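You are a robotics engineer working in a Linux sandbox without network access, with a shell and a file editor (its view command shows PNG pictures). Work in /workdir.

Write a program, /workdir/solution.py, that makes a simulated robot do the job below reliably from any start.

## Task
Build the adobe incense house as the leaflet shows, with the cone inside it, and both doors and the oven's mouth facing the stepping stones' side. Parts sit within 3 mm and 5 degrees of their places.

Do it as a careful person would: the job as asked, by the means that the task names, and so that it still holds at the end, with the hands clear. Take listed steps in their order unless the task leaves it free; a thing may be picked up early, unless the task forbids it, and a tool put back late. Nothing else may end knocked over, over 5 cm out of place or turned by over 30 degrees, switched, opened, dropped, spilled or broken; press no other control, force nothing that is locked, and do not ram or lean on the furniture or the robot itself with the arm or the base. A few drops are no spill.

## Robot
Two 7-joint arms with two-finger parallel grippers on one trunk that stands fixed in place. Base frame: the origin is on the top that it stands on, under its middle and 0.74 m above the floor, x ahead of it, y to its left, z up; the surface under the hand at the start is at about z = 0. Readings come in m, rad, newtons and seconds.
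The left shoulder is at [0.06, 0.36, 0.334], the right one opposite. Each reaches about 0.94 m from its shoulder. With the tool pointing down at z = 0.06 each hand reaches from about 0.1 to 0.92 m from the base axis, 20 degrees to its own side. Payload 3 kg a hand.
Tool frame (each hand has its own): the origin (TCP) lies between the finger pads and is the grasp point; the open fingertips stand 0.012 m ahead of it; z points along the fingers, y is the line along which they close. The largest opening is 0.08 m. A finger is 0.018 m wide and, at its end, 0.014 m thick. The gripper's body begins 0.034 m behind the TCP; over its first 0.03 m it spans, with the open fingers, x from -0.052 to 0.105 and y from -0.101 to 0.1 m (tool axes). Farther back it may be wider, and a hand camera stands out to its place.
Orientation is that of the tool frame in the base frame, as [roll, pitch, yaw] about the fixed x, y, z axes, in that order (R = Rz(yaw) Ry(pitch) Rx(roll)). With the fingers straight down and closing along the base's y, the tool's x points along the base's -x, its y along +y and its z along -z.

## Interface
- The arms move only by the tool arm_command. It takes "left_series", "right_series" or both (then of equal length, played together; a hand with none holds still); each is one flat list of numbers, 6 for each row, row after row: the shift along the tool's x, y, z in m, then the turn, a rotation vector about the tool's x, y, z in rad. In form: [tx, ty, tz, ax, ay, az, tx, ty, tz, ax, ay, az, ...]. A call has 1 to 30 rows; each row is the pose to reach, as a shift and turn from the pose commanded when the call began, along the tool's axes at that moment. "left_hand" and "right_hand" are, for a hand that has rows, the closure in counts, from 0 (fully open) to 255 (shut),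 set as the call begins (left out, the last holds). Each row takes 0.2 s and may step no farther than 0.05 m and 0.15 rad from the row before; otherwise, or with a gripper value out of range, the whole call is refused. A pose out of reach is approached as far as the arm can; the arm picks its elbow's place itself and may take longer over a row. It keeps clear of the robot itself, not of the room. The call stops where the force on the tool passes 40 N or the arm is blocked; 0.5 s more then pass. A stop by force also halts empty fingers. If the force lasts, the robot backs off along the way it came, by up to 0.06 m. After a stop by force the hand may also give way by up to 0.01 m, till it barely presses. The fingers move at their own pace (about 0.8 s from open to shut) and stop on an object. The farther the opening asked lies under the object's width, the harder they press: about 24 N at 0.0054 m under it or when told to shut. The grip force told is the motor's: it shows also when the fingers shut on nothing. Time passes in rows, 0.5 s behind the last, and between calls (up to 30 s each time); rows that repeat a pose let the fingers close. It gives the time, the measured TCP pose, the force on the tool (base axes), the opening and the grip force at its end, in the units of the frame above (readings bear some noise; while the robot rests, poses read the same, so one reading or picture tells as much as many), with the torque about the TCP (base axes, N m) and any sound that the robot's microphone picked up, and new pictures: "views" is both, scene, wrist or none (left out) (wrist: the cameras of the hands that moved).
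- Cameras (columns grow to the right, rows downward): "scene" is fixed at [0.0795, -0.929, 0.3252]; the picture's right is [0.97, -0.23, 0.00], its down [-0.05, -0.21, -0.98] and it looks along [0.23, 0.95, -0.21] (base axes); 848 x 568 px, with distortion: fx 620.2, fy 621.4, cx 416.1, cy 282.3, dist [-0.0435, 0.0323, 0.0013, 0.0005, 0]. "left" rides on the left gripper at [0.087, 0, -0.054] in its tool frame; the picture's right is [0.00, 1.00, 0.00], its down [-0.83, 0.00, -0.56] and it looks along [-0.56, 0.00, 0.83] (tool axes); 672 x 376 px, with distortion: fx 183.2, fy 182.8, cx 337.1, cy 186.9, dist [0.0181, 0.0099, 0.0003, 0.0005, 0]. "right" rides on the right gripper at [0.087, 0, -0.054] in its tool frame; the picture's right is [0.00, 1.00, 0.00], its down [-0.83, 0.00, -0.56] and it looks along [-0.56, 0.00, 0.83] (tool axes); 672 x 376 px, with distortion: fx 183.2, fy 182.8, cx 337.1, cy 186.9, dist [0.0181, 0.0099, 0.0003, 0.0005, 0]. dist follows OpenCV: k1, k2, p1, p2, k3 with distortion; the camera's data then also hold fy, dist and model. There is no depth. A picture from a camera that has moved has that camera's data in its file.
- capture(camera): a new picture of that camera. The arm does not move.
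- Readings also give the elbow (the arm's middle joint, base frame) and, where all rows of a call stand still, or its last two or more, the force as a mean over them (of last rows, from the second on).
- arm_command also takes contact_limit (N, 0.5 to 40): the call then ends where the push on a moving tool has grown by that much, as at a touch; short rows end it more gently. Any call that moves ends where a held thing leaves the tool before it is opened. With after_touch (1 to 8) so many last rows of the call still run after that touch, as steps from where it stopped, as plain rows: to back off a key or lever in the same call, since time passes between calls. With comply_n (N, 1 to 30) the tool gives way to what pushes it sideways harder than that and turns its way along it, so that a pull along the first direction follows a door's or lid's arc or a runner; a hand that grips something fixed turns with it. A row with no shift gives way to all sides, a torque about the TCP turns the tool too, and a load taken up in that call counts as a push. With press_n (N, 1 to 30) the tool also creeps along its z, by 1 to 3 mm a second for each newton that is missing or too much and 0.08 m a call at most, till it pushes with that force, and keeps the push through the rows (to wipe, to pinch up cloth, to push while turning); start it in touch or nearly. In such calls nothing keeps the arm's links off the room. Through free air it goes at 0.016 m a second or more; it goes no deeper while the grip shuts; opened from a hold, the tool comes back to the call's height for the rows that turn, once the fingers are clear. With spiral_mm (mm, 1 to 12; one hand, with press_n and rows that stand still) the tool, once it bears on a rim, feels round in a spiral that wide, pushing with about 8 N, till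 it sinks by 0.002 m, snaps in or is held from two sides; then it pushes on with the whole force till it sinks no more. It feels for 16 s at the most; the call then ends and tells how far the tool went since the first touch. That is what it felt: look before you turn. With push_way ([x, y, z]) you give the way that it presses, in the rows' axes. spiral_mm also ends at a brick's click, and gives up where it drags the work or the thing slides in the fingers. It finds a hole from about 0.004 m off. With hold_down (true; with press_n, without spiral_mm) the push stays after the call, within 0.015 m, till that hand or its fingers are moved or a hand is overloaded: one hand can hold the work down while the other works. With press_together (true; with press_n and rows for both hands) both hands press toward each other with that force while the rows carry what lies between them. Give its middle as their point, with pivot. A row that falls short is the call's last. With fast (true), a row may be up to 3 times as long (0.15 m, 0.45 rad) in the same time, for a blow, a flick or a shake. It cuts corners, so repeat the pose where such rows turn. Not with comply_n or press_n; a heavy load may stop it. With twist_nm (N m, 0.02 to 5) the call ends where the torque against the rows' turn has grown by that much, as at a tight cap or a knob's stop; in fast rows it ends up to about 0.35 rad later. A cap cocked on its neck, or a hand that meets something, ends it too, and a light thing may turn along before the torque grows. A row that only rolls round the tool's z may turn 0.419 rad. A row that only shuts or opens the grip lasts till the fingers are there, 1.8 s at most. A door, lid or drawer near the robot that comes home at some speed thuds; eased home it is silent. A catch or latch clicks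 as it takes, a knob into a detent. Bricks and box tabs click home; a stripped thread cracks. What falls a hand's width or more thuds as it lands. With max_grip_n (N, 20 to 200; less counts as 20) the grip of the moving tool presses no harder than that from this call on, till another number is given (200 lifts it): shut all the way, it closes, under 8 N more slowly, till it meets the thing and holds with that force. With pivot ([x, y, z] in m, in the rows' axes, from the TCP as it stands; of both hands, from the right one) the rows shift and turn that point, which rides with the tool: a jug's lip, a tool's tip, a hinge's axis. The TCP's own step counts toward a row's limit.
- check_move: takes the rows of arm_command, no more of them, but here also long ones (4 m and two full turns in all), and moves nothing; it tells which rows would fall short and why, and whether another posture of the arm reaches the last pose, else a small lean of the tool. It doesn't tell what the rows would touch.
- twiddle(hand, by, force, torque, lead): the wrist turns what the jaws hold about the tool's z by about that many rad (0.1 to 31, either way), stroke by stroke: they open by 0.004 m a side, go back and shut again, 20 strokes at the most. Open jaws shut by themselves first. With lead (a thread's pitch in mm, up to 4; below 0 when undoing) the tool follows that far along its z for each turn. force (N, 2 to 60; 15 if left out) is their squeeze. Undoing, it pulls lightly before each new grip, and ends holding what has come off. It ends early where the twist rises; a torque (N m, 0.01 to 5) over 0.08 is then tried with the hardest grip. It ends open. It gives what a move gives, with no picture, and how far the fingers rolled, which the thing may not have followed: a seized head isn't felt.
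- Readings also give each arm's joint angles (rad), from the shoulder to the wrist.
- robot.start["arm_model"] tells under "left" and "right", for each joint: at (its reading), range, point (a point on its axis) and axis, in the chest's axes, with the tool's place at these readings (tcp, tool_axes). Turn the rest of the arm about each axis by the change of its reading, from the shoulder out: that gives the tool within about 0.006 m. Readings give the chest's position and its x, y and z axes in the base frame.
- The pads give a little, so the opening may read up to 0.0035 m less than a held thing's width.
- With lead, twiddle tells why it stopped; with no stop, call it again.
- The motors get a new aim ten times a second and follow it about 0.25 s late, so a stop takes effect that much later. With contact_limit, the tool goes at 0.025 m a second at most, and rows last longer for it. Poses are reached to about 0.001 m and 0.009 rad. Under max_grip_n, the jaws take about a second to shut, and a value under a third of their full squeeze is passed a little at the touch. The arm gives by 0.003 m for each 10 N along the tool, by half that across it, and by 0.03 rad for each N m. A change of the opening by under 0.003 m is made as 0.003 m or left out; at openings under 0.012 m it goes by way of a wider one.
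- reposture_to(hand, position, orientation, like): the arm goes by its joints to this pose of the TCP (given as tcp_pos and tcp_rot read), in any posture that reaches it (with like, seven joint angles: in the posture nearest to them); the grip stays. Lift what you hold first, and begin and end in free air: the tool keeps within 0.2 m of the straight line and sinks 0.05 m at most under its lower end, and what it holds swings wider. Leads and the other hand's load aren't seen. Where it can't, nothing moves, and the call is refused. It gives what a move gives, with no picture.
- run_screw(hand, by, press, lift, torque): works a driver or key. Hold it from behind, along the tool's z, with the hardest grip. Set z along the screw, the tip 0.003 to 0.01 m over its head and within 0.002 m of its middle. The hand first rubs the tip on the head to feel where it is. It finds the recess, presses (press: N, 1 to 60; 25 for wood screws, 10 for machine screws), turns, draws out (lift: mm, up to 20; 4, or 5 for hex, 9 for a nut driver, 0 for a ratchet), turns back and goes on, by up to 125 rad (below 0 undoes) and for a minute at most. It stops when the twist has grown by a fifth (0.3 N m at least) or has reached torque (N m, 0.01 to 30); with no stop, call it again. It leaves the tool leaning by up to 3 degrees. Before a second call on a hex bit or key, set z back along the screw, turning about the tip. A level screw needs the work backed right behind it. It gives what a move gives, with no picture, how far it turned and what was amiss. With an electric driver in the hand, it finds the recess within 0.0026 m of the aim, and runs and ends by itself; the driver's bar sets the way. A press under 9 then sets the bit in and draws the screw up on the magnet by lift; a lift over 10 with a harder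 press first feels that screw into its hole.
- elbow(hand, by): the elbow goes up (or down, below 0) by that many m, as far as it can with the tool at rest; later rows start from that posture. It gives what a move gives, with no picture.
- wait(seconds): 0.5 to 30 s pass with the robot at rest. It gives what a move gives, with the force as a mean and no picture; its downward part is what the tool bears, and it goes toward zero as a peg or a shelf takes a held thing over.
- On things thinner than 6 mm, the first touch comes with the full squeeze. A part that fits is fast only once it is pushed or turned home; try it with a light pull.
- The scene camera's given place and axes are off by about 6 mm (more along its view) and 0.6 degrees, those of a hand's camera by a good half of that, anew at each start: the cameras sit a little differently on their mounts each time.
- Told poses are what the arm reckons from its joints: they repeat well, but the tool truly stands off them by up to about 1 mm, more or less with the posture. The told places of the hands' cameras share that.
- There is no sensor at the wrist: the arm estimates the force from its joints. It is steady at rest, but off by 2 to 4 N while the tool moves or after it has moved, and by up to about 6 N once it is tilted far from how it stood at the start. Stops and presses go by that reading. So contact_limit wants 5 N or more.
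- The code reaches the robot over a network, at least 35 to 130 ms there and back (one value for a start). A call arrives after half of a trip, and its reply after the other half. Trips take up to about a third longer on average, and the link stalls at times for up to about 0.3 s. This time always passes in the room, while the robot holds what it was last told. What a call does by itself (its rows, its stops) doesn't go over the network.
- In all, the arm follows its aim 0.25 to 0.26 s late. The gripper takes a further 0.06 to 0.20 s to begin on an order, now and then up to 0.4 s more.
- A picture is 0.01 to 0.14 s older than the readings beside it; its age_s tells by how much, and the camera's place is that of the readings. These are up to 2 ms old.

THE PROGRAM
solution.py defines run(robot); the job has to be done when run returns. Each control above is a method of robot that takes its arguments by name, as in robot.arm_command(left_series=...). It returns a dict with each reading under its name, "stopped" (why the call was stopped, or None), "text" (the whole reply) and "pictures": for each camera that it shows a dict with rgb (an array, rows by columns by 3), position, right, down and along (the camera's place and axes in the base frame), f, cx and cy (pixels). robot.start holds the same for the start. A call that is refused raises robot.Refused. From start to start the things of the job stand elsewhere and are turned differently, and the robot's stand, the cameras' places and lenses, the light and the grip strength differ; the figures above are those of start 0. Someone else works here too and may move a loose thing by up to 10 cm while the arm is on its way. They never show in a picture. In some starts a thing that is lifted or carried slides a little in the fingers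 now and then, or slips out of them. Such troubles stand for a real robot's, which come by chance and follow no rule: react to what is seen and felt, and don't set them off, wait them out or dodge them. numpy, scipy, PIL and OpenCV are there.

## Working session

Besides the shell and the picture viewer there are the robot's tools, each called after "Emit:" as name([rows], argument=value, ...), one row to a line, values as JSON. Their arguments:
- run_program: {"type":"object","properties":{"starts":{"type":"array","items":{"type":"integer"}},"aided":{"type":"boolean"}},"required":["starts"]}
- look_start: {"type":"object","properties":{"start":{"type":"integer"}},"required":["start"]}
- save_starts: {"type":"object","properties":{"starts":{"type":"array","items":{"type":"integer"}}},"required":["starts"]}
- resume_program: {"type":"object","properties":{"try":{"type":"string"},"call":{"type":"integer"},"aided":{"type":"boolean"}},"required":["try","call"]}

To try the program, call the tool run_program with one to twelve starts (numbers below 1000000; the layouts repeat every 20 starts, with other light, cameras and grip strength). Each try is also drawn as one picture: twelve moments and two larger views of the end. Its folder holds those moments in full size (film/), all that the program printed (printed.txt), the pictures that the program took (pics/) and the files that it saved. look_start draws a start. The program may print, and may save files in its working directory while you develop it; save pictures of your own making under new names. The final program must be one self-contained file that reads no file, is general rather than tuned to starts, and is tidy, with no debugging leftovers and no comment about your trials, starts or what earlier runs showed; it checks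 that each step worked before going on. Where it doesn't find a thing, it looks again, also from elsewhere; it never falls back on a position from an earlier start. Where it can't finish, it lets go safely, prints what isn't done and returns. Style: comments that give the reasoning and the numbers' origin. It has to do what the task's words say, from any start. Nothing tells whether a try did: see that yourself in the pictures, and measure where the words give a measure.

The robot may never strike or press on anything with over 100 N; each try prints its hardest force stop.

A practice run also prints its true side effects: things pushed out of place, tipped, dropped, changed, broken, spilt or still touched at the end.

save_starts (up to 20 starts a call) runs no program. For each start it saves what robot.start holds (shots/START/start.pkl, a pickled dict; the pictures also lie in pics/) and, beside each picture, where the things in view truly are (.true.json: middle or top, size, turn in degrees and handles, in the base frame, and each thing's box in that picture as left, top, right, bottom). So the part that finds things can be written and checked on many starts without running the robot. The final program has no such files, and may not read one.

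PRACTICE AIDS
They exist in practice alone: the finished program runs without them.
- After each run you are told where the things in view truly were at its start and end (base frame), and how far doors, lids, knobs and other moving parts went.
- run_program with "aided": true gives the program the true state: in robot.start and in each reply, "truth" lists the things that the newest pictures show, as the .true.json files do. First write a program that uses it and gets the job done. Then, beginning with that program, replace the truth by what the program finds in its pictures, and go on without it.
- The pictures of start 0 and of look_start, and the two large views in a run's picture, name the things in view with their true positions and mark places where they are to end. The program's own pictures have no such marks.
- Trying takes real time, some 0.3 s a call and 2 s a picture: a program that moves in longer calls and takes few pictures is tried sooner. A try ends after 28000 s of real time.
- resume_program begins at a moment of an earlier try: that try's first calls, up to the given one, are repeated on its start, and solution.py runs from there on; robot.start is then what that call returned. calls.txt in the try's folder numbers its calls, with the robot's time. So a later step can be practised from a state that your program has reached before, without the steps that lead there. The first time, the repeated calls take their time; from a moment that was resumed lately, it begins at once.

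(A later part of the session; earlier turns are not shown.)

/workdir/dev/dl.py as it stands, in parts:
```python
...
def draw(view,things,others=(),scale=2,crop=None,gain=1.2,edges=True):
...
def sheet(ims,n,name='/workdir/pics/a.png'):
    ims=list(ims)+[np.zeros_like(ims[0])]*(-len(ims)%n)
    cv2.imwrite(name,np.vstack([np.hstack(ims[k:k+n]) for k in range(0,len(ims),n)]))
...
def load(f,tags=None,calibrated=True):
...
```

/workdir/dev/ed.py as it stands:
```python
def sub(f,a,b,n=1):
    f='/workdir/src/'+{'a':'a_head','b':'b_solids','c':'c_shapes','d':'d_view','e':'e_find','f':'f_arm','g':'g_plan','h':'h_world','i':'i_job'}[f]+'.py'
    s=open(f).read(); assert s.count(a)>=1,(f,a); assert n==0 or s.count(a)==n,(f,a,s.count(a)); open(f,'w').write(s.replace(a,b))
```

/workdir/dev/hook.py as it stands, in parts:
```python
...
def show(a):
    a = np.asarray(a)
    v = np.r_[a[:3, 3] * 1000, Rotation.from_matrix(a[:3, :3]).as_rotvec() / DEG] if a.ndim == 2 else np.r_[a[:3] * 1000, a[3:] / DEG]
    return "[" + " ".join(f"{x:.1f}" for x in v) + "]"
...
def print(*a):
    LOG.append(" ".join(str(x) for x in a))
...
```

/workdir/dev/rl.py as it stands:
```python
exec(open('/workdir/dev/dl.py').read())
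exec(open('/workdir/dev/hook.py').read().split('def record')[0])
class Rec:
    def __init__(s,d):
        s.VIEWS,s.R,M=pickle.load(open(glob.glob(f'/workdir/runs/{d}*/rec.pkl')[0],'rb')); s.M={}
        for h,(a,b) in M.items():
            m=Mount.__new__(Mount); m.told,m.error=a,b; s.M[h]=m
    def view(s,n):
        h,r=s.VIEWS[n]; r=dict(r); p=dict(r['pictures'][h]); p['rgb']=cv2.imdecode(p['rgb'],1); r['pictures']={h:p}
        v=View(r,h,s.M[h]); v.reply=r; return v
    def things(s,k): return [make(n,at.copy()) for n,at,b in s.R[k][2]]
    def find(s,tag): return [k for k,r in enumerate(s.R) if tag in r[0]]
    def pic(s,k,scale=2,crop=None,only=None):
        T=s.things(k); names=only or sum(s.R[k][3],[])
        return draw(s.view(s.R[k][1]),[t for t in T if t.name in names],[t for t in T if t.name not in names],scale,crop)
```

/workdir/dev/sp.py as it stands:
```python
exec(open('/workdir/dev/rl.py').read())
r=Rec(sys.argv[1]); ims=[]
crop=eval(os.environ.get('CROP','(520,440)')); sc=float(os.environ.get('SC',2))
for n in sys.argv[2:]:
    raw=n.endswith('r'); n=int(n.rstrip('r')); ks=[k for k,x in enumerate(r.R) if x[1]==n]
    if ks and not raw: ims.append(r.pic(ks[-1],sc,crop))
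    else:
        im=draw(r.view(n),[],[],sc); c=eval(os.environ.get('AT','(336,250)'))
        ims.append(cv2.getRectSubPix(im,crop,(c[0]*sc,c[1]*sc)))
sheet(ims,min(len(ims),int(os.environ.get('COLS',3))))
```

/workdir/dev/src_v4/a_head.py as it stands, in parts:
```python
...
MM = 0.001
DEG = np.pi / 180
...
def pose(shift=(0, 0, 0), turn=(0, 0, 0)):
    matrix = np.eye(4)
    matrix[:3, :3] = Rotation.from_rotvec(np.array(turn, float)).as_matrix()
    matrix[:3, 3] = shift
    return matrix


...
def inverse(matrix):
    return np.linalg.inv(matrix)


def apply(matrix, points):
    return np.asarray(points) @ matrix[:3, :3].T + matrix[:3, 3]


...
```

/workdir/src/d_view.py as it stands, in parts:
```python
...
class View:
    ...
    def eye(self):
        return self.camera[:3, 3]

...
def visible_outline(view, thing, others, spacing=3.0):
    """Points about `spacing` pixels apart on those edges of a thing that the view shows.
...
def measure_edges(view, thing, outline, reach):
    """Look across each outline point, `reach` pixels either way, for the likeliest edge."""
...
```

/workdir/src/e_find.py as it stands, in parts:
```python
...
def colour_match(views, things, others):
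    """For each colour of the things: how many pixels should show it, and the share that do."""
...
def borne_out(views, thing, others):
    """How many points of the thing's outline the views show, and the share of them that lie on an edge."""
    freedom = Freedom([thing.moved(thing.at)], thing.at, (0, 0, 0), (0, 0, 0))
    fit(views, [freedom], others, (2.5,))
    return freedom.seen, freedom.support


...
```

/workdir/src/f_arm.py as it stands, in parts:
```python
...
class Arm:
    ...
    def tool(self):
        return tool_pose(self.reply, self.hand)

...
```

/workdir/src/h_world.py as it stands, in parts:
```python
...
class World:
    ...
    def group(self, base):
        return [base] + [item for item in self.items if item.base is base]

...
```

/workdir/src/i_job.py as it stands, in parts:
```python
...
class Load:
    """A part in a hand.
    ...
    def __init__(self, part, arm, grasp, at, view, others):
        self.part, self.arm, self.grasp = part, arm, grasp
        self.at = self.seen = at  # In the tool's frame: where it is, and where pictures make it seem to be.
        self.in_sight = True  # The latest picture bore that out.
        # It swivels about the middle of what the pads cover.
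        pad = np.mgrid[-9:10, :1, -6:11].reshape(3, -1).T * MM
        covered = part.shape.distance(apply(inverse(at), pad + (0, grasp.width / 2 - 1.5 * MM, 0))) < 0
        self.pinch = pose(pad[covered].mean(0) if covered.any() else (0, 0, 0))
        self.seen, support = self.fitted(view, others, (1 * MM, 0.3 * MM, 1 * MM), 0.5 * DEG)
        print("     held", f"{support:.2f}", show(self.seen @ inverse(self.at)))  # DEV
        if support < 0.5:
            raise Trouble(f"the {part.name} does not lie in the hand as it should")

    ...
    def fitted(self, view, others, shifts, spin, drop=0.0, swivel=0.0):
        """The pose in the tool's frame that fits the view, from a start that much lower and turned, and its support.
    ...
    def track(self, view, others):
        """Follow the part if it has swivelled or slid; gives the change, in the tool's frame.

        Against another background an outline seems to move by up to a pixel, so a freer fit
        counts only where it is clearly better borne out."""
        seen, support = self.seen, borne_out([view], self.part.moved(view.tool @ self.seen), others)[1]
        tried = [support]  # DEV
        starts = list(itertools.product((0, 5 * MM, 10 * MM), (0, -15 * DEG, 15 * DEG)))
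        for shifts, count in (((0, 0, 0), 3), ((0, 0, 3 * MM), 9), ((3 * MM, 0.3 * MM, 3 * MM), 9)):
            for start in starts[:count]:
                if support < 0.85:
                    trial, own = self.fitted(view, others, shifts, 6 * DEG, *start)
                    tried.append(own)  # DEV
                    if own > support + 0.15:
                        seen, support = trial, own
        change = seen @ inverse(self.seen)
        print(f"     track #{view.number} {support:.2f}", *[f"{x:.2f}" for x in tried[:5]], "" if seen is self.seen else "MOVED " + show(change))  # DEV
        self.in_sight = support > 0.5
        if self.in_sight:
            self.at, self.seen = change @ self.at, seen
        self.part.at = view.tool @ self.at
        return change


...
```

View /workdir/pics/a.png

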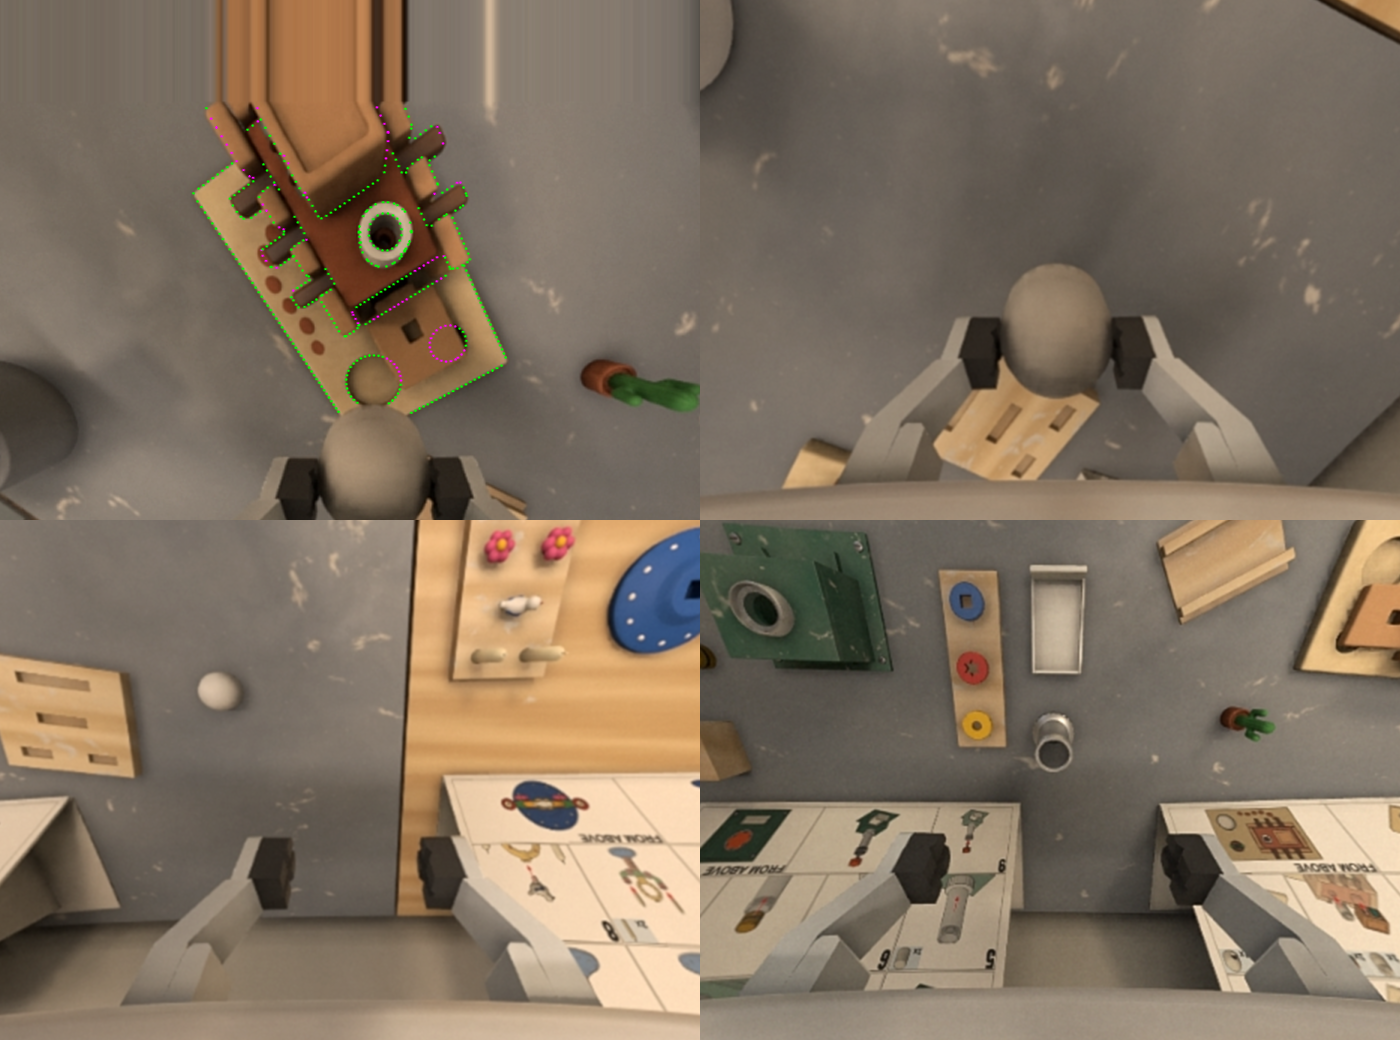

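```bash
cd /workdir && export OMP_NUM_THREADS=1 && python3 - <<'E'
import pickle
C=pickle.load(open('/workdir/runs/023_start72/calls.pkl','rb')); last=None
for i,c in enumerate(C[:700]):
    T=c[3].get('truth',[]); T=T if isinstance(T,list) else T.get('things',[])
    s=[(t['centre'],t['yaw'],t.get('tilt')) for t in T if t['name']=='short wall' and t['centre'][1]<-0.07 and t['centre'][0]<0.35]
    if s and s!=last: print(i+1,c[1],c[0],s); last=s
E
awk '/== right wall/{c++} c==1{print NR": "$0}' runs/023_start72/log.txt | grep -v "newest\|posture\|measure" | cut -c1-180 | head -60
```

```text
303 179 arm_command [([0.315, -0.101, 0.121], 175.0, 0)]
306 182 arm_command [([0.315, -0.1, 0.121], 175.0, 0)]
307 182 arm_command [([0.314, -0.101, 0.111], 175.0, 0)]
310 187 arm_command [([0.315, -0.101, 0.112], 175.0, 0)]
311 187 arm_command [([0.315, -0.101, 0.111], 175.0, 0)]
313 188 arm_command [([0.314, -0.101, 0.071], 175.0, 0)]
316 193 arm_command [([0.315, -0.101, 0.07], 175.0, 0)]
317 193 arm_command [([0.315, -0.101, 0.071], 175.0, 0)]
318 194 arm_command [([0.315, -0.101, 0.051], 175.0, 0)]
321 200 arm_command [([0.316, -0.101, 0.041], 175.0, 0)]
322 202 arm_command [([0.315, -0.101, 0.041], 175.0, 0)]
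414 259 arm_command [([0.313, -0.134, 0.019], 175.0, 90)]
167: == right wall 459.7
168:   plan short wall left cost 2.5 [451.7 92.3 58.2 -97.9 -0.0 -0.0] [315.6 -100.8 57.1 -184.9 0.2 -0.1] 6 4 0.18
171:      neighbour cactus 163 0.57
174:      feel [-0.1 -0.2 -0.6 0.3 0.0 0.2] False [0.7, 0.2, 0.3] 0.0218
177:      trim [-0.2 -0.1 -0.5 0.2 -0.0 0.2]
178:    grip short wall 0.0096 43.5 [0.7, 0.3, 0.4]
179:      held 0.96 [-0.4 -0.1 -0.1 0.0 -0.1 -0.0]
180:      track #59 1.00 1.00 
181:      house #59 | plinth 512 0.84 [-0.0 -0.5 -0.3 -0.0 0.0 0.1]
182:      guides  | door wall 117 0.58 [0.0 0.0 -0.0 -0.0 -0.0 0.1] | plain wall 128 0.88 [0.0 0.0 0.0 -0.0 0.0 0.1]
183:      feel [-0.7 -0.4 -0.0 -0.3 0.1 -0.2] False [-0.4, 0.0, -0.2] 0.0096
184:      track #60 1.00 1.00 
185:      house #60 | plinth 526 0.83 [0.2 0.1 -0.3 0.0 -0.0 -0.0]
186:      guides  | door wall 115 0.58 [0.1 0.0 -0.0 -0.0 -0.0 0.1] | plain wall 137 0.90 [0.0 -0.0 0.0 -0.0 0.0 0.1]
187:      lean [ 0.0  0.0]
188:      trim [-0.1 -0.1 -0.1 -0.3 -0.3 -0.2]
189:      feel [-0.5 -0.1 0.2 0.0 0.1 0.0] False [-0.3, 0.3, 0.4] 0.0096
190:    lowered right wall: 30.2 mm left (0, 0) 0.0
191:      track #61 0.98 0.98 
192:      low #61
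193:      lean [ 0.1  0.2]
194:      trim [0.0 0.3 0.1 0.0 0.1 0.0]
195:      feel [-0.1 0.1 0.4 0.0 -0.3 0.1] False [-0.9, -0.7, 0.5] 0.0096
196:    lowered right wall: 10.4 mm left (0, 0) 0.0
197:      track #62 1.00 1.00 
198:      low #62
199:      lean [ 0.2  0.1]
200:      trim [-0.1 0.1 0.5 0.0 -0.3 0.1]
201:      feel [0.6 -0.1 1.8 0.0 0.0 -0.1] False [-0.8, 0.4, 5.3] 0.0096
202:    lowered right wall: 0.3 mm left (0, 0) 0.0
203:      house #63 | plinth 578 0.85 [-0.4 -0.0 -0.1 -0.0 0.0 -0.1]
204:      seated #63 | short wall 45 1.00 [0.1 -0.1 0.0 0.1 -0.0 0.1]
205:    seated right wall: 0.24 [0.7 -0.3 -0.2 0.0 -0.3 -179.8]
207: == left beam 534.5
208:   plan beam left cost 4.1 [277.1 -244.4 27.8 26.9 0.0 0.0] [370.4 -27.8 66.9 -4.9 -0.0 0.0] 8 4 0.18
211:      neighbour cactus 252 0.55
212:    check: left 4/8 [234.0 -266.0 110.1 -53.2 0.0 0.0] the arm would meet the robot's body short by 0.003 m and 0.087 rad
215:      feel [0.8 0.3 -0.2 0.2 0.2 -0.3] False [-0.2, -0.3, 1.2] 0.0196
218:      trim [-0.1 0.4 -0.6 0.2 -0.1 0.1]
219:    grip beam 0.0089 42.9 [-0.7, 0.0, 0.8]
220:      held 0.99 [0.3 -0.2 0.7 -0.0 -0.3 -0.0]
221:      track #68 0.99 0.99 
222:      house #68 | plinth 479 0.93 [0.3 0.6 -0.2 0.2 0.2 0.1]
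223:      guides  | door wall 162 0.93 [0.0 -0.0 -0.0 0.0 0.0 0.0] | plain wall 94 0.94 [-0.1 0.2 -0.0 -0.0 0.0 -0.2]
224:      feel [0.3 0.3 0.2 -0.1 0.1 0.0] False [-0.6, -0.9, 0.7] 0.0089
225:      track #69 0.87 0.87 
226:      house #69 | plinth 571 0.91 [0.1 0.1 -0.2 0.2 0.1 -0.0]
227:      guides  | door wall 196 0.92 [0.1 -0.0 -0.0 -0.0 0.0 0.0] | plain wall 114 0.91 [0.0 0.1 -0.0 0.0 0.0 -0.1]
228:      trim [-0.2 -0.4 -0.1 -0.1 0.1 0.1]
229:      feel [0.2 -0.0 2.4 -0.1 -0.1 -0.1] False [0.0, 1.1, 6.2] 0.0089
230:    lowered left beam: 0.9 mm left (0, 0) 0.0
231:      house #70 | plinth 535 0.90 [0.1 -0.1 -0.2 0.1 0.1 0.0]
232:      seated #70 | beam 92 0.78 [-0.1 -0.2 -0.0 0.0 -0.0 0.1]
233:    seated left beam: 0.03 [0.1 0.0 0.1 -0.1 0.1 -0.0]
235: == right beam 601.2
236:   plan beam left cost 4.9 [250.6 -300.5 29.3 -153.1 -0.0 -0.0] [317.5 -76.1 68.4 -184.8 -0.1 -0.1] 9 4 0.18
239:    check: left 4/8 [250.1 -299.9 110.3 -73.3 0.0 0.0] the arm would meet the robot's body short by 0.0 m and 0.297 rad
240:    check: left 4/8 [250.1 -299.9 110.3 -233.3 -15.0 0.0] the arm would meet the robot's body short by 0.0 m and 0.14 rad
241:    check: left 3/8 [249.9 -299.8 110.3 -93.3 -11.1 -0.0] the arm would meet the robot's body short by 0.0 m and 0.105 rad
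244:      feel [0.3 -0.2 -0.4 -0.2 0.1 0.1] False [-0.6, -0.5, 1.2] 0.02
```

```bash
cd /workdir && export OMP_NUM_THREADS=1 && sed -n 244,262p runs/023_start72/log.txt | grep -v newest | cut -c1-170; python3 - <<'E'
import pickle
C=pickle.load(open('/workdir/runs/023_start72/calls.pkl','rb'))
for i in range(398,420):
    c=C[i]
    if c[0]=='arm_command': print(i+1,c[1],c[3].get('left_tcp_pos'),c[3].get('left_grip_width'),c[3].get('left_wrist_force'),c[3].get('heard'))
E
SC=2 CROP="(520,440)" AT="(336,230)" COLS=3 python3 dev/sp.py 023_start72 75 76 77r
```

```text
     feel [0.3 -0.2 -0.4 -0.2 0.1 0.1] False [-0.6, -0.5, 1.2] 0.02
     measure beam #73 | beam 245 0.96 [-0.4 -0.1 0.5 0.0 -0.0 0.1]
     trim [-0.0 -0.1 0.2 0.2 -0.2 -0.2]
   grip beam 0.0089 43.0 [-0.6, -0.4, 1.2]
     held 0.89 [-0.4 -0.2 -0.0 -0.0 0.0 -0.0]
     track #75 0.89 0.89 
     house #75 | plinth 559 0.85 [-0.2 -0.6 0.0 0.2 0.1 -0.0]
     guides  | door wall 69 0.49 [-0.1 0.2 -0.0 -0.0 -0.0 -0.1] | plain wall 138 0.87 [0.1 -0.0 -0.0 -0.0 0.0 0.3]
     feel [0.2 0.0 -0.4 -0.1 0.1 -0.3] False [0.4, -0.1, 0.9] 0.0089
     track #76 0.95 0.95 
     house #76 | plinth 606 0.87 [0.0 -0.2 -0.2 0.2 -0.1 -0.0]
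     guides  | door wall 69 0.42 [0.1 0.1 -0.0 -0.0 -0.0 -0.1] | plain wall 162 0.85 [0.0 0.0 -0.0 -0.0 0.0 0.2]
     trim [0.3 -0.0 -0.0 -0.0 0.0 -0.3]
     feel [0.4 -0.1 1.9 0.0 -0.1 0.0] False [-0.3, 1.6, 5.6] 0.0089
   lowered right beam: 0.4 mm left (0, 0) 0.0
     house #77 | plinth 582 0.74 [0.1 0.2 -0.2 0.1 0.2 -0.1]
     seated #77 | beam 59 0.97 [-0.2 0.1 -0.0 -0.0 -0.2 -0.0]
   seated right beam: 0.11 [0.0 0.3 -0.0 -0.2 -0.1 0.1]
399 247 [0.2503, -0.2997, 0.0291] 0.0089 [-0.6, -0.4, 1.2] None
402 249 [0.2503, -0.2996, 0.0411] 0.0089 [-0.1, -0.2, -0.7] None
403 249 [0.2501, -0.2993, 0.1099] 0.0089 [-0.6, -0.5, -1.5] None
405 249 [0.3171, -0.0765, 0.1136] 0.0089 [0.2, -0.1, -0.1] None
408 252 [0.3168, -0.0754, 0.1133] 0.0089 [0.5, -0.7, -0.5] None
409 252 [0.317, -0.0758, 0.0931] 0.0089 [0.4, -0.1, 0.9] None
412 257 [0.3164, -0.0762, 0.0706] 0.0089 [0.8, 0.3, 0.7] None
413 257 [0.3171, -0.0759, 0.0689] 0.0089 [-0.3, 1.6, 5.6] None
414 259 [0.317, -0.0758, 0.0688] 0.0126 [0.8, 0.5, 0.4] None
415 259 [0.3173, -0.0759, 0.1062] 0.0126 [-1.6, -0.1, -1.6] None
419 262 [0.4192, 0.5877, 0.331] 0.0126 [-0.5, -0.2, -0.1] None
420 262 [0.4401, 0.7193, 0.3605] 0.0126 [-0.1, -0.4, -0.7] None
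```

View /workdir/pics/a.png

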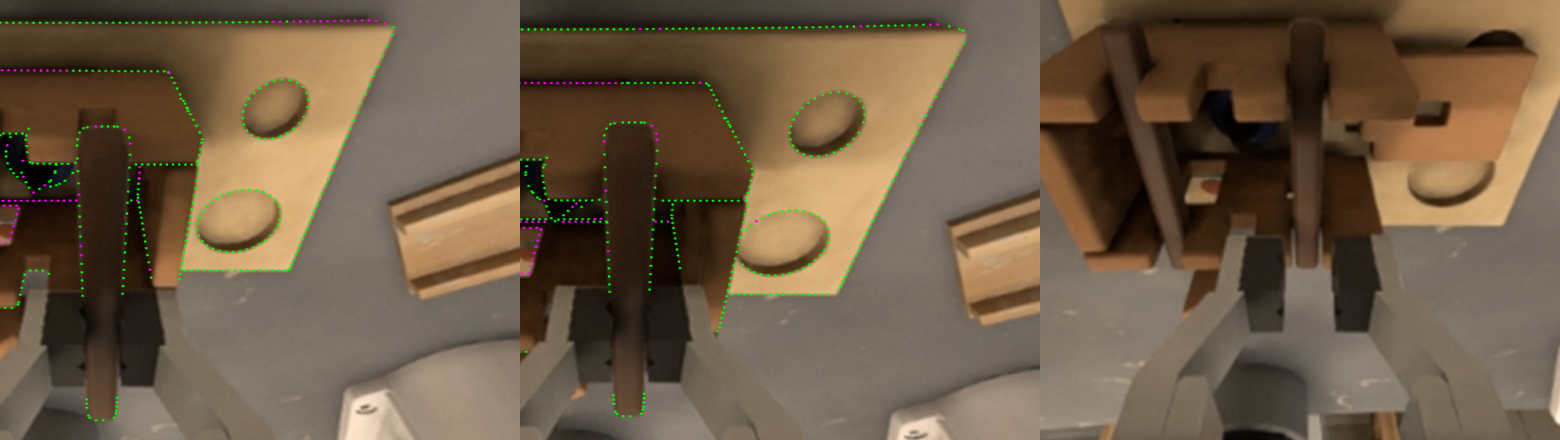

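```bash
cd /workdir && export OMP_NUM_THREADS=1 && cat > dev/t54.py <<'E'
exec(open('/workdir/dev/rl.py').read())
r=Rec(sys.argv[1]); lo,hi=map(int,sys.argv[2:4])
for k,x in enumerate(r.R):
    if x[0]=='house' and lo<=x[1]<=hi:
        v=r.view(x[1]); T=r.things(k); out=[]
        for t,(n,a,b) in zip(T,x[2]):
            if (b=='plinth' and 'wall' in n) or n=='plinth':
                O=[u for u in T if u is not t]; o=visible_outline(v,t,O)
                cm=colour_match([v],[t],O); c=max(cm.values(),default=(0,0))
                if len(o[0]): out.append(f"{n[:5]} {len(o[0])} {np.mean(measure_edges(v,t,o,2.5)[2]>0):.2f} {borne_out([v],t,O)[1]:.2f} c{c[0]:.0f}/{c[1]:.2f}")
        print(x[1],' | '.join(out))
E
python3 dev/t54.py 023_start72 75 112; SC=3 CROP="(520,620)" AT="(336,200)" COLS=4 python3 - <<'E'
exec(open('/workdir/dev/rl.py').read())
ims=[]
for run,ns in (('023_start96',(86,)),('023_start78',(104,106,108))):
    r=Rec(run)
    for n in ns:
        k=[k for k,x in enumerate(r.R) if x[1]==n][-1]; T=r.things(k)
        B=[t for t in T if t.name=='beam']
        im=draw(r.view(n),B,[t for t in T if t not in B],2.5); ims.append(cv2.getRectSubPix(im,(420,640),(336*2.5,190*2.5)))
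sheet(ims,4)
E
```

```text
75 plint 198 0.95 0.91 c14079/0.84 | door  69 0.74 0.48 c3473/0.41 | plain 137 0.99 0.86 c6668/0.94 | short 29 1.00 1.00 c2638/0.54 | short 40 1.00 0.88 c1342/0.81
76 plint 223 0.97 0.96 c17550/0.81 | door  68 0.72 0.44 c3929/0.31 | plain 162 0.98 0.85 c9469/0.94 | short 32 1.00 0.91 c3397/0.53 | short 35 1.00 1.00 c1453/0.68
77 plint 201 0.81 0.74 c15046/0.63 | door  74 0.74 0.51 c4030/0.48 | plain 149 0.99 0.84 c7151/0.94 | short 32 1.00 0.94 c2847/0.55 | short 37 0.43 0.14 c1377/0.50
82 plint 173 0.76 0.69 c13204/0.69 | door  56 0.70 0.43 c3095/0.54 | plain 127 0.99 0.82 c5898/0.94 | short 37 0.97 0.86 c2062/0.54 | short 37 0.27 0.05 c2094/0.50
83 plint 183 0.85 0.84 c15398/0.66 | door  62 0.61 0.42 c3519/0.40 | plain 153 0.99 0.82 c8552/0.92 | short 39 1.00 0.97 c2716/0.48 | short 37 0.16 0.05 c2772/0.41
84 plint 173 0.87 0.79 c13712/0.67 | door  66 0.73 0.56 c3609/0.36 | plain 139 0.99 0.91 c6392/0.93 | short 37 1.00 0.92 c2311/0.55 | short 36 0.28 0.08 c2374/0.48
89 plint 130 0.88 0.65 c9617/0.62 | door  20 0.75 0.35 c486/0.12 | plain 111 1.00 0.91 c4002/0.93 | short 22 1.00 1.00 c797/0.54 | short 10 0.60 0.50 c1356/0.62
90 plint 151 0.94 0.89 c12818/0.73 | door  2 1.00 1.00 c48/0.12 | plain 148 1.00 0.86 c7068/0.92 | short 28 1.00 0.93 c1047/0.67 | short 3 0.00 0.00 c682/0.87
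91 plint 147 0.84 0.67 c9925/0.72 | door  38 1.00 0.92 c1000/0.58 | plain 115 0.99 0.90 c4443/0.94 | short 25 1.00 0.84 c947/0.71 | short 23 0.57 0.09 c1107/0.47
96 plint 174 0.94 0.93 c16694/0.86 | door  126 0.99 0.74 c3424/0.92 | plain 16 1.00 1.00 c357/0.65 | short 19 1.00 0.95 c731/0.72 | short 22 0.41 0.23 c924/0.52
97 plint 186 0.94 0.93 c22209/0.88 | door  161 0.97 0.73 c5242/0.93 | plain 9 1.00 1.00 c292/0.79 | short 17 1.00 1.00 c899/0.73 | short 24 0.33 0.25 c1238/0.47
98 plint 176 0.93 0.91 c17876/0.87 | door  128 1.00 0.72 c3640/0.93 | plain 27 1.00 0.96 c595/0.69 | short 21 1.00 0.90 c788/0.75 | short 23 0.48 0.13 c952/0.51
103 plint 183 0.85 0.83 c22430/0.73 | door  60 1.00 0.88 c1595/0.72 | plain 41 1.00 1.00 c1074/0.77 | short 59 0.81 0.64 c2542/0.22
104 plint 203 0.83 0.81 c31246/0.71 | door  60 1.00 0.87 c2305/0.73 | plain 41 1.00 1.00 c1169/0.78 | short 78 0.96 0.60 c4420/0.18
105 plint 185 0.85 0.82 c23925/0.73 | door  54 1.00 0.91 c1527/0.78 | plain 52 1.00 0.96 c1388/0.72 | short 61 0.90 0.56 c2794/0.21
112 plint 157 0.86 0.83 c10626/0.71 | door  51 1.00 0.67 c2035/0.80 | plain 33 1.00 0.97 c1557/0.81 | short 50 0.90 0.56 c941/0.53
```

View /workdir/pics/a.png

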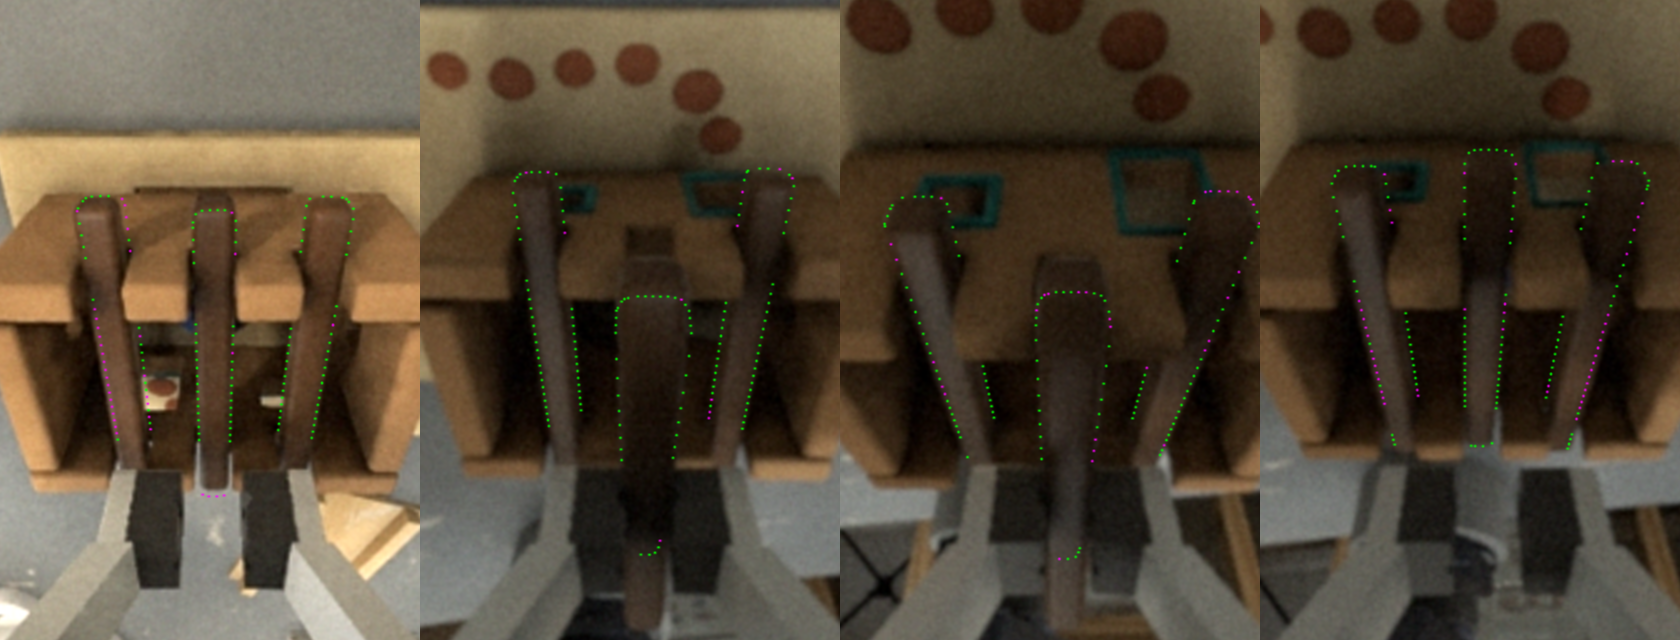

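```bash
cd /workdir && export OMP_NUM_THREADS=1 && cat dev/slide.py; grep -H "MOVED" runs/02[0-3]_start*/log.txt | sed 's/runs\///; s/\/log.txt: *track//' | awk '{printf "%s %s new %s old %s ", $1,$2,$3,$4; for(i=1;i<=NF;i++) if($i=="MOVED"){for(j=i+1;j<=NF;j++) printf "%s ",$j}; print ""}' | wc -l
```

```text
# true pose of a held thing in the tool frame, whenever it changes
exec(open('/workdir/dev/dl.py').read())
for d in sys.argv[1:]:
  for f in sorted(glob.glob(f'/workdir/runs/{d}/calls.pkl')):
    C=pickle.load(open(f,'rb')); ref={}; n=0
    for i,c in enumerate(C):
        r=c[3]
        if 'truth' not in r or 'left_tcp_pos' not in r or c[0]=='capture': continue
        T=r['truth'] if isinstance(r['truth'],list) else r['truth']['things']
        for h in SIDE:
            if r[h+'_grip_force']<5: ref.pop(h,None); continue
            tool=tool_pose(r,h)
            if h not in ref:
                t=min(T,key=lambda t:np.linalg.norm(np.array(t['centre'])-tool[:3,3])) if T else None
                if t and np.linalg.norm(np.array(t['centre'])-tool[:3,3])<0.06: ref[h]=(t['name'],apply(inverse(tool),t['centre']),t['tilt'],tool); n+=1
                continue
            m=[t for t in T if t['name']==ref[h][0]]
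            if not m: continue
            t=min(m,key=lambda t:np.linalg.norm(np.array(t['centre'])-tool[:3,3])); p=apply(inverse(tool),t['centre'])
            if np.linalg.norm(p-ref[h][1])>0.0022 or abs(t['tilt']-ref[h][2])>2.5:
                print(f.split('/')[-2],'call',i+1,'line',c[1],c[0],h,t['name'],'moved',(p-ref[h][1])*1000,'tilt',ref[h][2],t['tilt'],'tool z',round(tool[2,3],3),'open',r[h+'_grip_width'],str(r.get('stopped'))[:60]); ref[h]=(t['name'],p,t['tilt'],tool)
    print(f.split('/')[-2],n,'grips')
87
```

```bash
cd /workdir && export OMP_NUM_THREADS=1 && python3 dev/slide.py '02[0-3]_*' | grep -v "grips$" | sed 's/arm_command//; s/stopped in row [0-9]* ([a-z]* hand): the//; s/ tool z/ z/; s/force on the tool.*/F/' | cut -c1-135 | awk '{k=$1" "$6" "$7; c[k]++; if(c[k]<=3) print}' | head -70
```

```text
020_start40 call 95 line 33  right incense holder moved [-1.2 -0.4 -0.3] tilt 1 7 z 0.037 open 0.0292  F
020_start40 call 99 line 38  right incense holder moved [ 0.0  0.6 -0.1] tilt 7 0 z 0.04 open 0.0292 None
020_start40 call 100 line 39  right incense holder moved [-1.1  0.0 -0.2] tilt 0 6 z 0.038 open 0.0292  F
020_start40 call 358 line 200  right short wall moved [ 0.8 -0.7 -0.8] tilt 0 3 z 0.067 open 0.0096 None
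020_start40 call 395 line 219  right short wall moved [ 0.1  0.5 -0.1] tilt 0 3 z 0.126 open 0.0096 None
020_start40 call 412 line 244  right short wall moved [ 0.2 -0.3 -0.7] tilt 3 0 z 0.118 open 0.0096 None
020_start49 call 436 line 234  left roof beam moved [-0.0  0.7 -0.3] tilt 0 3 z 0.112 open 0.0091 None
020_start49 call 451 line 245  left roof beam moved [-0.3 -0.1 -1.0] tilt 3 0 z 0.068 open 0.0091  F
020_start49 call 483 line 263  left roof beam moved [-0.1 -0.5 -1.0] tilt 0 4 z 0.112 open 0.0091 None
020_start49 call 742 line 421  left dome oven moved [-0.1  0.9 -0.4] tilt 0 11 z 0.138 open 0.0405 None
020_start49 call 751 line 428  left dome oven moved [ 0.3 -0.9  0.0] tilt 11 17 z 0.332 open 0.0405 None
020_start49 call 776 line 431  left dome oven moved [-0.9  0.2 -0.1] tilt 17 11 z 0.183 open 0.0405 None
020_start50 call 214 line 97  right plain wall moved [ -0.2 -11.3  57.6] tilt 0 22 z 0.116 open 0.0  held thing left the tool;
020_start53 call 630 line 359  left dome oven moved [ 0.6 -0.4 -0.3] tilt 0 5 z 0.04 open 0.0405 None
020_start53 call 683 line 407  left dome oven moved [-0.1  0.4  0.6] tilt 5 10 z 0.306 open 0.0405 None
020_start53 call 684 line 407  left dome oven moved [ 0.3  0.1  0.3] tilt 10 13 z 0.36 open 0.0405 None
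020_start59 call 560 line 302  left upper room moved [  25.0  130.6  111.5] tilt 0 175 z 0.153 open 0.0  held thing left the tool; 
021_start61 call 121 line 44  left clay cactus moved [ 0.2 -1.0  0.2] tilt 0 6 z 0.181 open 0.0116 None
021_start61 call 162 line 57  right incense holder moved [ 0.4  0.4 -0.5] tilt 0 4 z 0.18 open 0.0305 None
021_start61 call 329 line 96  right incense cone moved [-0.7  0.0 -0.3] tilt 0 6 z 0.18 open 0.0138 None
021_start61 call 365 line 109  right short wall moved [-0.6  0.1 -0.6] tilt 0 10 z 0.18 open 0.01 None
021_start63 call 95 line 35  right incense cone moved [ 0.8  0.4  0.4] tilt 0 15 z 0.18 open 0.0138 None
021_start63 call 167 line 61  right chimney pot moved [ 0.4  0.5  0.0] tilt 0 22 z 0.181 open 0.021 None
021_start63 call 422 line 122  left roof beam moved [-0.2 -0.7 -0.1] tilt 0 3 z 0.18 open 0.0092 None
021_start63 call 481 line 144  right plain wall moved [-0.3  0.9  0.2] tilt 0 10 z 0.18 open 0.01 None
021_start63 call 636 line 187  right door wall moved [ 0.3  0.0  0.6] tilt 0 11 z 0.18 open 0.01 None
021_start64 call 95 line 36  left incense cone moved [-0.5 -0.3 -0.4] tilt 0 3 z 0.181 open 0.0137 None
021_start64 call 146 line 56  left door wall moved [ 0.3 -0.4 -0.9] tilt 0 6 z 0.18 open 0.0101 None
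021_start64 call 353 line 124  left short wall moved [-0.5  0.2 -0.2] tilt 0 15 z 0.18 open 0.0097 None
021_start64 call 582 line 184  right incense holder moved [ 0.8 -0.2 -0.4] tilt 0 12 z 0.181 open 0.0299 None
021_start64 call 615 line 197  left dome oven moved [ 0.5  0.7 -0.3] tilt 0 9 z 0.18 open 0.041 None
021_start64 call 834 line 251  left plain wall moved [  0.7   0.5  10.8] tilt 0 0 z 0.07 open 0.0101 None
021_start64 call 835 line 251  left plain wall moved [-0.0 -0.4 45.9] tilt 0 0 z 0.115 open 0.0  held thing left the tool; 
021_start64 call 869 line 264  right upper room moved [-3.9  4.3 78.9] tilt 0 0 z 0.104 open 0.0  held thing left the tool;
021_start66 call 185 line 61  left dome oven moved [-0.1  0.3  0.0] tilt 0 11 z 0.179 open 0.0409 None
021_start66 call 251 line 88  left short wall moved [ 0.1  0.0  0.3] tilt 0 6 z 0.18 open 0.0098 None
021_start66 call 445 line 136  left incense cone moved [-0.0  0.7 -0.5] tilt 0 4 z 0.18 open 0.0137 None
021_start66 call 478 line 150  left flat roof moved [ 0.6  0.9  0.5] tilt 0 17 z 0.18 open 0.0174 None
021_start66 call 683 line 201  left chimney pot moved [ 0.4  0.9  0.3] tilt 0 3 z 0.179 open 0.0213 None
021_start66 call 717 line 215  left clay cactus moved [-0.3 -0.2 -0.3] tilt 0 8 z 0.18 open 0.0115 None
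021_start67 call 126 line 49  left dome oven moved [ 0.1  0.7  0.6] tilt 0 22 z 0.18 open 0.0411 None
021_start67 call 354 line 109  right flat roof moved [-0.1  0.2  0.8] tilt 0 11 z 0.179 open 0.0174 None
021_start67 call 490 line 140  left roof beam moved [-0.3  0.3 -0.3] tilt 0 11 z 0.179 open 0.0089 None
021_start67 call 673 line 189  right door wall moved [-0.0  0.1 -0.1] tilt 0 9 z 0.18 open 0.01 None
021_start68 call 96 line 35  left incense holder moved [ 0.6  0.5  0.6] tilt 0 3 z 0.179 open 0.0307 None
021_start68 call 452 line 141  left clay cactus moved [ 0.5 -0.4  0.1] tilt 0 3 z 0.18 open 0.0112 None
021_start68 call 485 line 154  left incense cone moved [ 0.6 -0.5 -0.2] tilt 0 8 z 0.178 open 0.0136 None
021_start68 call 715 line 214  left roof beam moved [-0.3  0.3 -0.2] tilt 0 9 z 0.18 open 0.009 None
021_start68 call 920 line 268  right upper room moved [ 0.2 -0.2 -0.4] tilt 0 20 z 0.181 open 0.0417 None
022_start80 call 657 line 416  right chimney pot moved [-0.1 -0.2 17.6] tilt 0 1 z 0.11 open 0.0191 None
022_start80 call 663 line 419  right chimney pot moved [ 0.3 -0.7  0.4] tilt 1 5 z 0.148 open 0.0191 None
022_start80 call 667 line 422  right chimney pot moved [-0.5 -0.3 -0.0] tilt 5 2 z 0.15 open 0.0191 None
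022_start80 call 922 line 582  left flat roof moved [-0.2 -0.0  6.6] tilt 0 1 z 0.109 open 0.0169 None
022_start89 call 501 line 309  right flat roof moved [ 2.1 -0.2  0.9] tilt 0 1 z 0.181 open 0.0174 None
022_start89 call 729 line 450  left dome oven moved [-1.7 -1.3  0.6] tilt 0 0 z 0.14 open 0.0406 None
022_start93 call 403 line 252  left roof beam moved [-1.1  0.6  3.5] tilt 0 3 z 0.111 open 0.0091 None
022_start93 call 416 line 262  left roof beam moved [ 0.4 -0.7 -0.4] tilt 3 0 z 0.091 open 0.0091 None
022_start93 call 801 line 511  left dome oven moved [-0.5  0.0  4.1] tilt 0 2 z 0.041 open 0.0403 None
023_start102 call 685 line 426  right dome oven moved [-0.1  0.4  3.7] tilt 0 0 z 0.146 open 0.0374 None
023_start102 call 688 line 427  right dome oven moved [-0.5 -0.7  0.2] tilt 0 9 z 0.048 open 0.0374 None
023_start102 call 691 line 429  right dome oven moved [-0.1  0.0 -0.3] tilt 9 4 z 0.036 open 0.0371 None
023_start72 call 496 line 302  right flat roof moved [ 1.8 -1.9  0.7] tilt 0 1 z 0.179 open 0.017 None
023_start72 call 762 line 460  left short wall moved [-0.3 -0.1 -0.3] tilt 90 30 z 0.18 open 0.0533 None
023_start72 call 763 line 460  left short wall moved [ 0.2 -0.4  0.2] tilt 30 0 z 0.152 open 0.0533 None
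023_start74 call 348 line 219  left roof beam moved [-0.3 -0.4  4.0] tilt 0 5 z 0.11 open 0.0089 None
023_start74 call 354 line 222  left roof beam moved [ 0.3  0.2 -0.1] tilt 5 2 z 0.112 open 0.0089 None
023_start74 call 397 line 249  left roof beam moved [-0.1  0.1  2.5] tilt 0 3 z 0.111 open 0.0092 None
023_start74 call 626 line 405  left dome oven moved [-0.5  0.2  4.1] tilt 0 1 z 0.145 open 0.0386 None
023_start74 call 638 line 411  left dome oven moved [-0.0  0.3  5.6] tilt 1 4 z 0.051 open 0.036 None
023_start74 call 642 line 415  left dome oven moved [ 0.6 -0.4  0.2] tilt 4 1 z 0.046 open 0.036 None
```

```bash
cd /workdir && export OMP_NUM_THREADS=1 && cat > /tmp/e3.py <<'E'
exec(open('/workdir/dev/ed.py').read())
sub('i','''        self.seen, support = self.fitted(view, others, (1 * MM, 0.3 * MM, 1 * MM), 0.5 * DEG)
        print("     held", f"{support:.2f}", show(self.seen @ inverse(self.at)))  # DEV
        if support < 0.5:
''','''        self.seen, self.first_support = self.fitted(view, others, (1 * MM, 0.3 * MM, 1 * MM), 0.5 * DEG)
        print("     held", f"{self.first_support:.2f}", show(self.seen @ inverse(self.at)))  # DEV
        if self.first_support < 0.5:
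''')
sub('i','''        Against another background an outline seems to move by up to a pixel, so a freer fit
        counts only where it is clearly better borne out."""''','''        Against another background an outline seems to move by up to a pixel, and some of it fades. So the
        freer a fit, the more of the outline has to be lost before it is tried, and it has to be clearly better."""''')
sub('i','''        for shifts, count in (((0, 0, 0), 3), ((0, 0, 3 * MM), 9), ((3 * MM, 0.3 * MM, 3 * MM), 9)):
            for start in starts[:count]:
                if support < 0.85:
''','''        for shifts, count, share in (((0, 0, 0), 3, 0.85), ((0, 0, 3 * MM), 9, 0.8), ((3 * MM, 0.3 * MM, 3 * MM), 9, 0.65)):
            for start in starts[:count]:
                if support < share * self.first_support:
''')
E
python3 /tmp/e3.py; cat > dev/t55.py <<'E'
# replay the tracker on recorded runs
exec(open('/workdir/dev/rl.py').read())
import re,builtins
NAME={'holder':'incense holder','cone':'incense cone','beam':'roof beam','roof':'flat roof','room':'upper room','chimney':'chimney pot','oven':'dome oven','cactus':'clay cactus'}
def print(*a): pass
n_ok=0
for f in sorted(sum((glob.glob(f'/workdir/runs/{g}') for g in sys.argv[1:]),[])):
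    run=f.split('/')[-1]; r=Rec(run); L=open(f+'/log.txt').read().split('\n'); load=None
    C=pickle.load(open(f+'/calls.pkl','rb')); caps=[c[3] for c in C if c[0]=='capture']
    def truth(n,kind,tool):
        T=caps[n].get('truth',[]); T=T if isinstance(T,list) else T['things']; m=[t for t in T if t['name']==NAME.get(kind,kind)]
        if not m: return None
        t=min(m,key=lambda t:np.linalg.norm(np.array(t['centre'])-tool[:3,3])); return apply(inverse(tool),t['centre'])
    for l in L:
        if m:=re.match(r' *measure (.*) #(\d+)',l): kind,mv=m.group(1),int(m.group(2))
        if m:=re.match(r' *grip (.*?) (0\.\d+)',l): width=float(m.group(2))+0.0012
        if l.strip().startswith('held'):
            k=[k for k,x in enumerate(r.R) if x[1]==mv][-1]; T=r.things(k); v=r.view(mv+1)
            part=min((t for t in T if t.name==kind),key=lambda t:np.linalg.norm(t.centre-v.tool[:3,3])); O=[t for t in T if t is not part]
            at=inverse(v.tool)@part.at; c=apply(at,part.shape.centre)
            if abs(c[1])<0.002: at=pose((0,-c[1],0))@at
            g=type('G',(),{'width':width})
            try: load=Load(part,None,g,at,v,O); t0=truth(mv+1,kind,v.tool); c0=apply(at,part.shape.centre); at0=at
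            except Trouble: load=None
        if (m:=re.match(r' *track #(\d+) (\S+) (\S+)',l)) and load:
            n=int(m.group(1)); v=r.view(n); t1=truth(n,kind,v.tool)
            dt=(t1-t0)*1000 if t1 is not None and t0 is not None else np.zeros(3)
            if float(m.group(3))>0.9 and np.allclose(load.at,at0) and np.linalg.norm(dt)<2.2: n_ok+=1; continue
            ch=load.track(v,O); dc=(apply(load.at,part.shape.centre)-c0)*1000
            if not np.allclose(ch,np.eye(4)) or np.linalg.norm(dt-dc)>2.2 or not load.in_sight:
                builtins.print(run[:3]+run[9:],kind,n,f'{load.first_support:.2f}',m.group(3),'true',dt.round(0),'got',dc.round(1),'sw',round(Rotation.from_matrix((load.at@inverse(at0))[:3,:3]).as_rotvec()[1]/DEG),'x',round(c0[0]*1000),'BAD' if np.linalg.norm(dt-dc)>2.5 else '','' if load.in_sight else 'LOST',flush=True)
builtins.print(n_ok)
E
(python3 dev/t55.py '022_*' '023_start7[458]' > /tmp/o1 2>&1 &  python3 dev/t55.py '023_start7[27]' '023_start9*' '023_start102' > /tmp/o2 2>&1; wait); cat /tmp/o1 /tmp/o2
```

```text
Traceback (most recent call last):
  File "/workdir/dev/t55.py", line 29, in <module>
    ch=load.track(v,O); dc=(apply(load.at,part.shape.centre)-c0)*1000
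  File "/workdir/src/i_job.py", line 71, in track
    print(f"     track #{view.number} {support:.2f}", *[f"{x:.2f}" for x in tried[:5]], "" if seen is self.seen else "MOVED " + show(change))  # DEV
                         ^^^^^^^^^^^
AttributeError: 'View' object has no attribute 'number'
Traceback (most recent call last):
  File "/workdir/dev/t55.py", line 29, in <module>
    ch=load.track(v,O); dc=(apply(load.at,part.shape.centre)-c0)*1000
  File "/workdir/src/i_job.py", line 71, in track
    print(f"     track #{view.number} {support:.2f}", *[f"{x:.2f}" for x in tried[:5]], "" if seen is self.seen else "MOVED " + show(change))  # DEV
                         ^^^^^^^^^^^
AttributeError: 'View' object has no attribute 'number'
```

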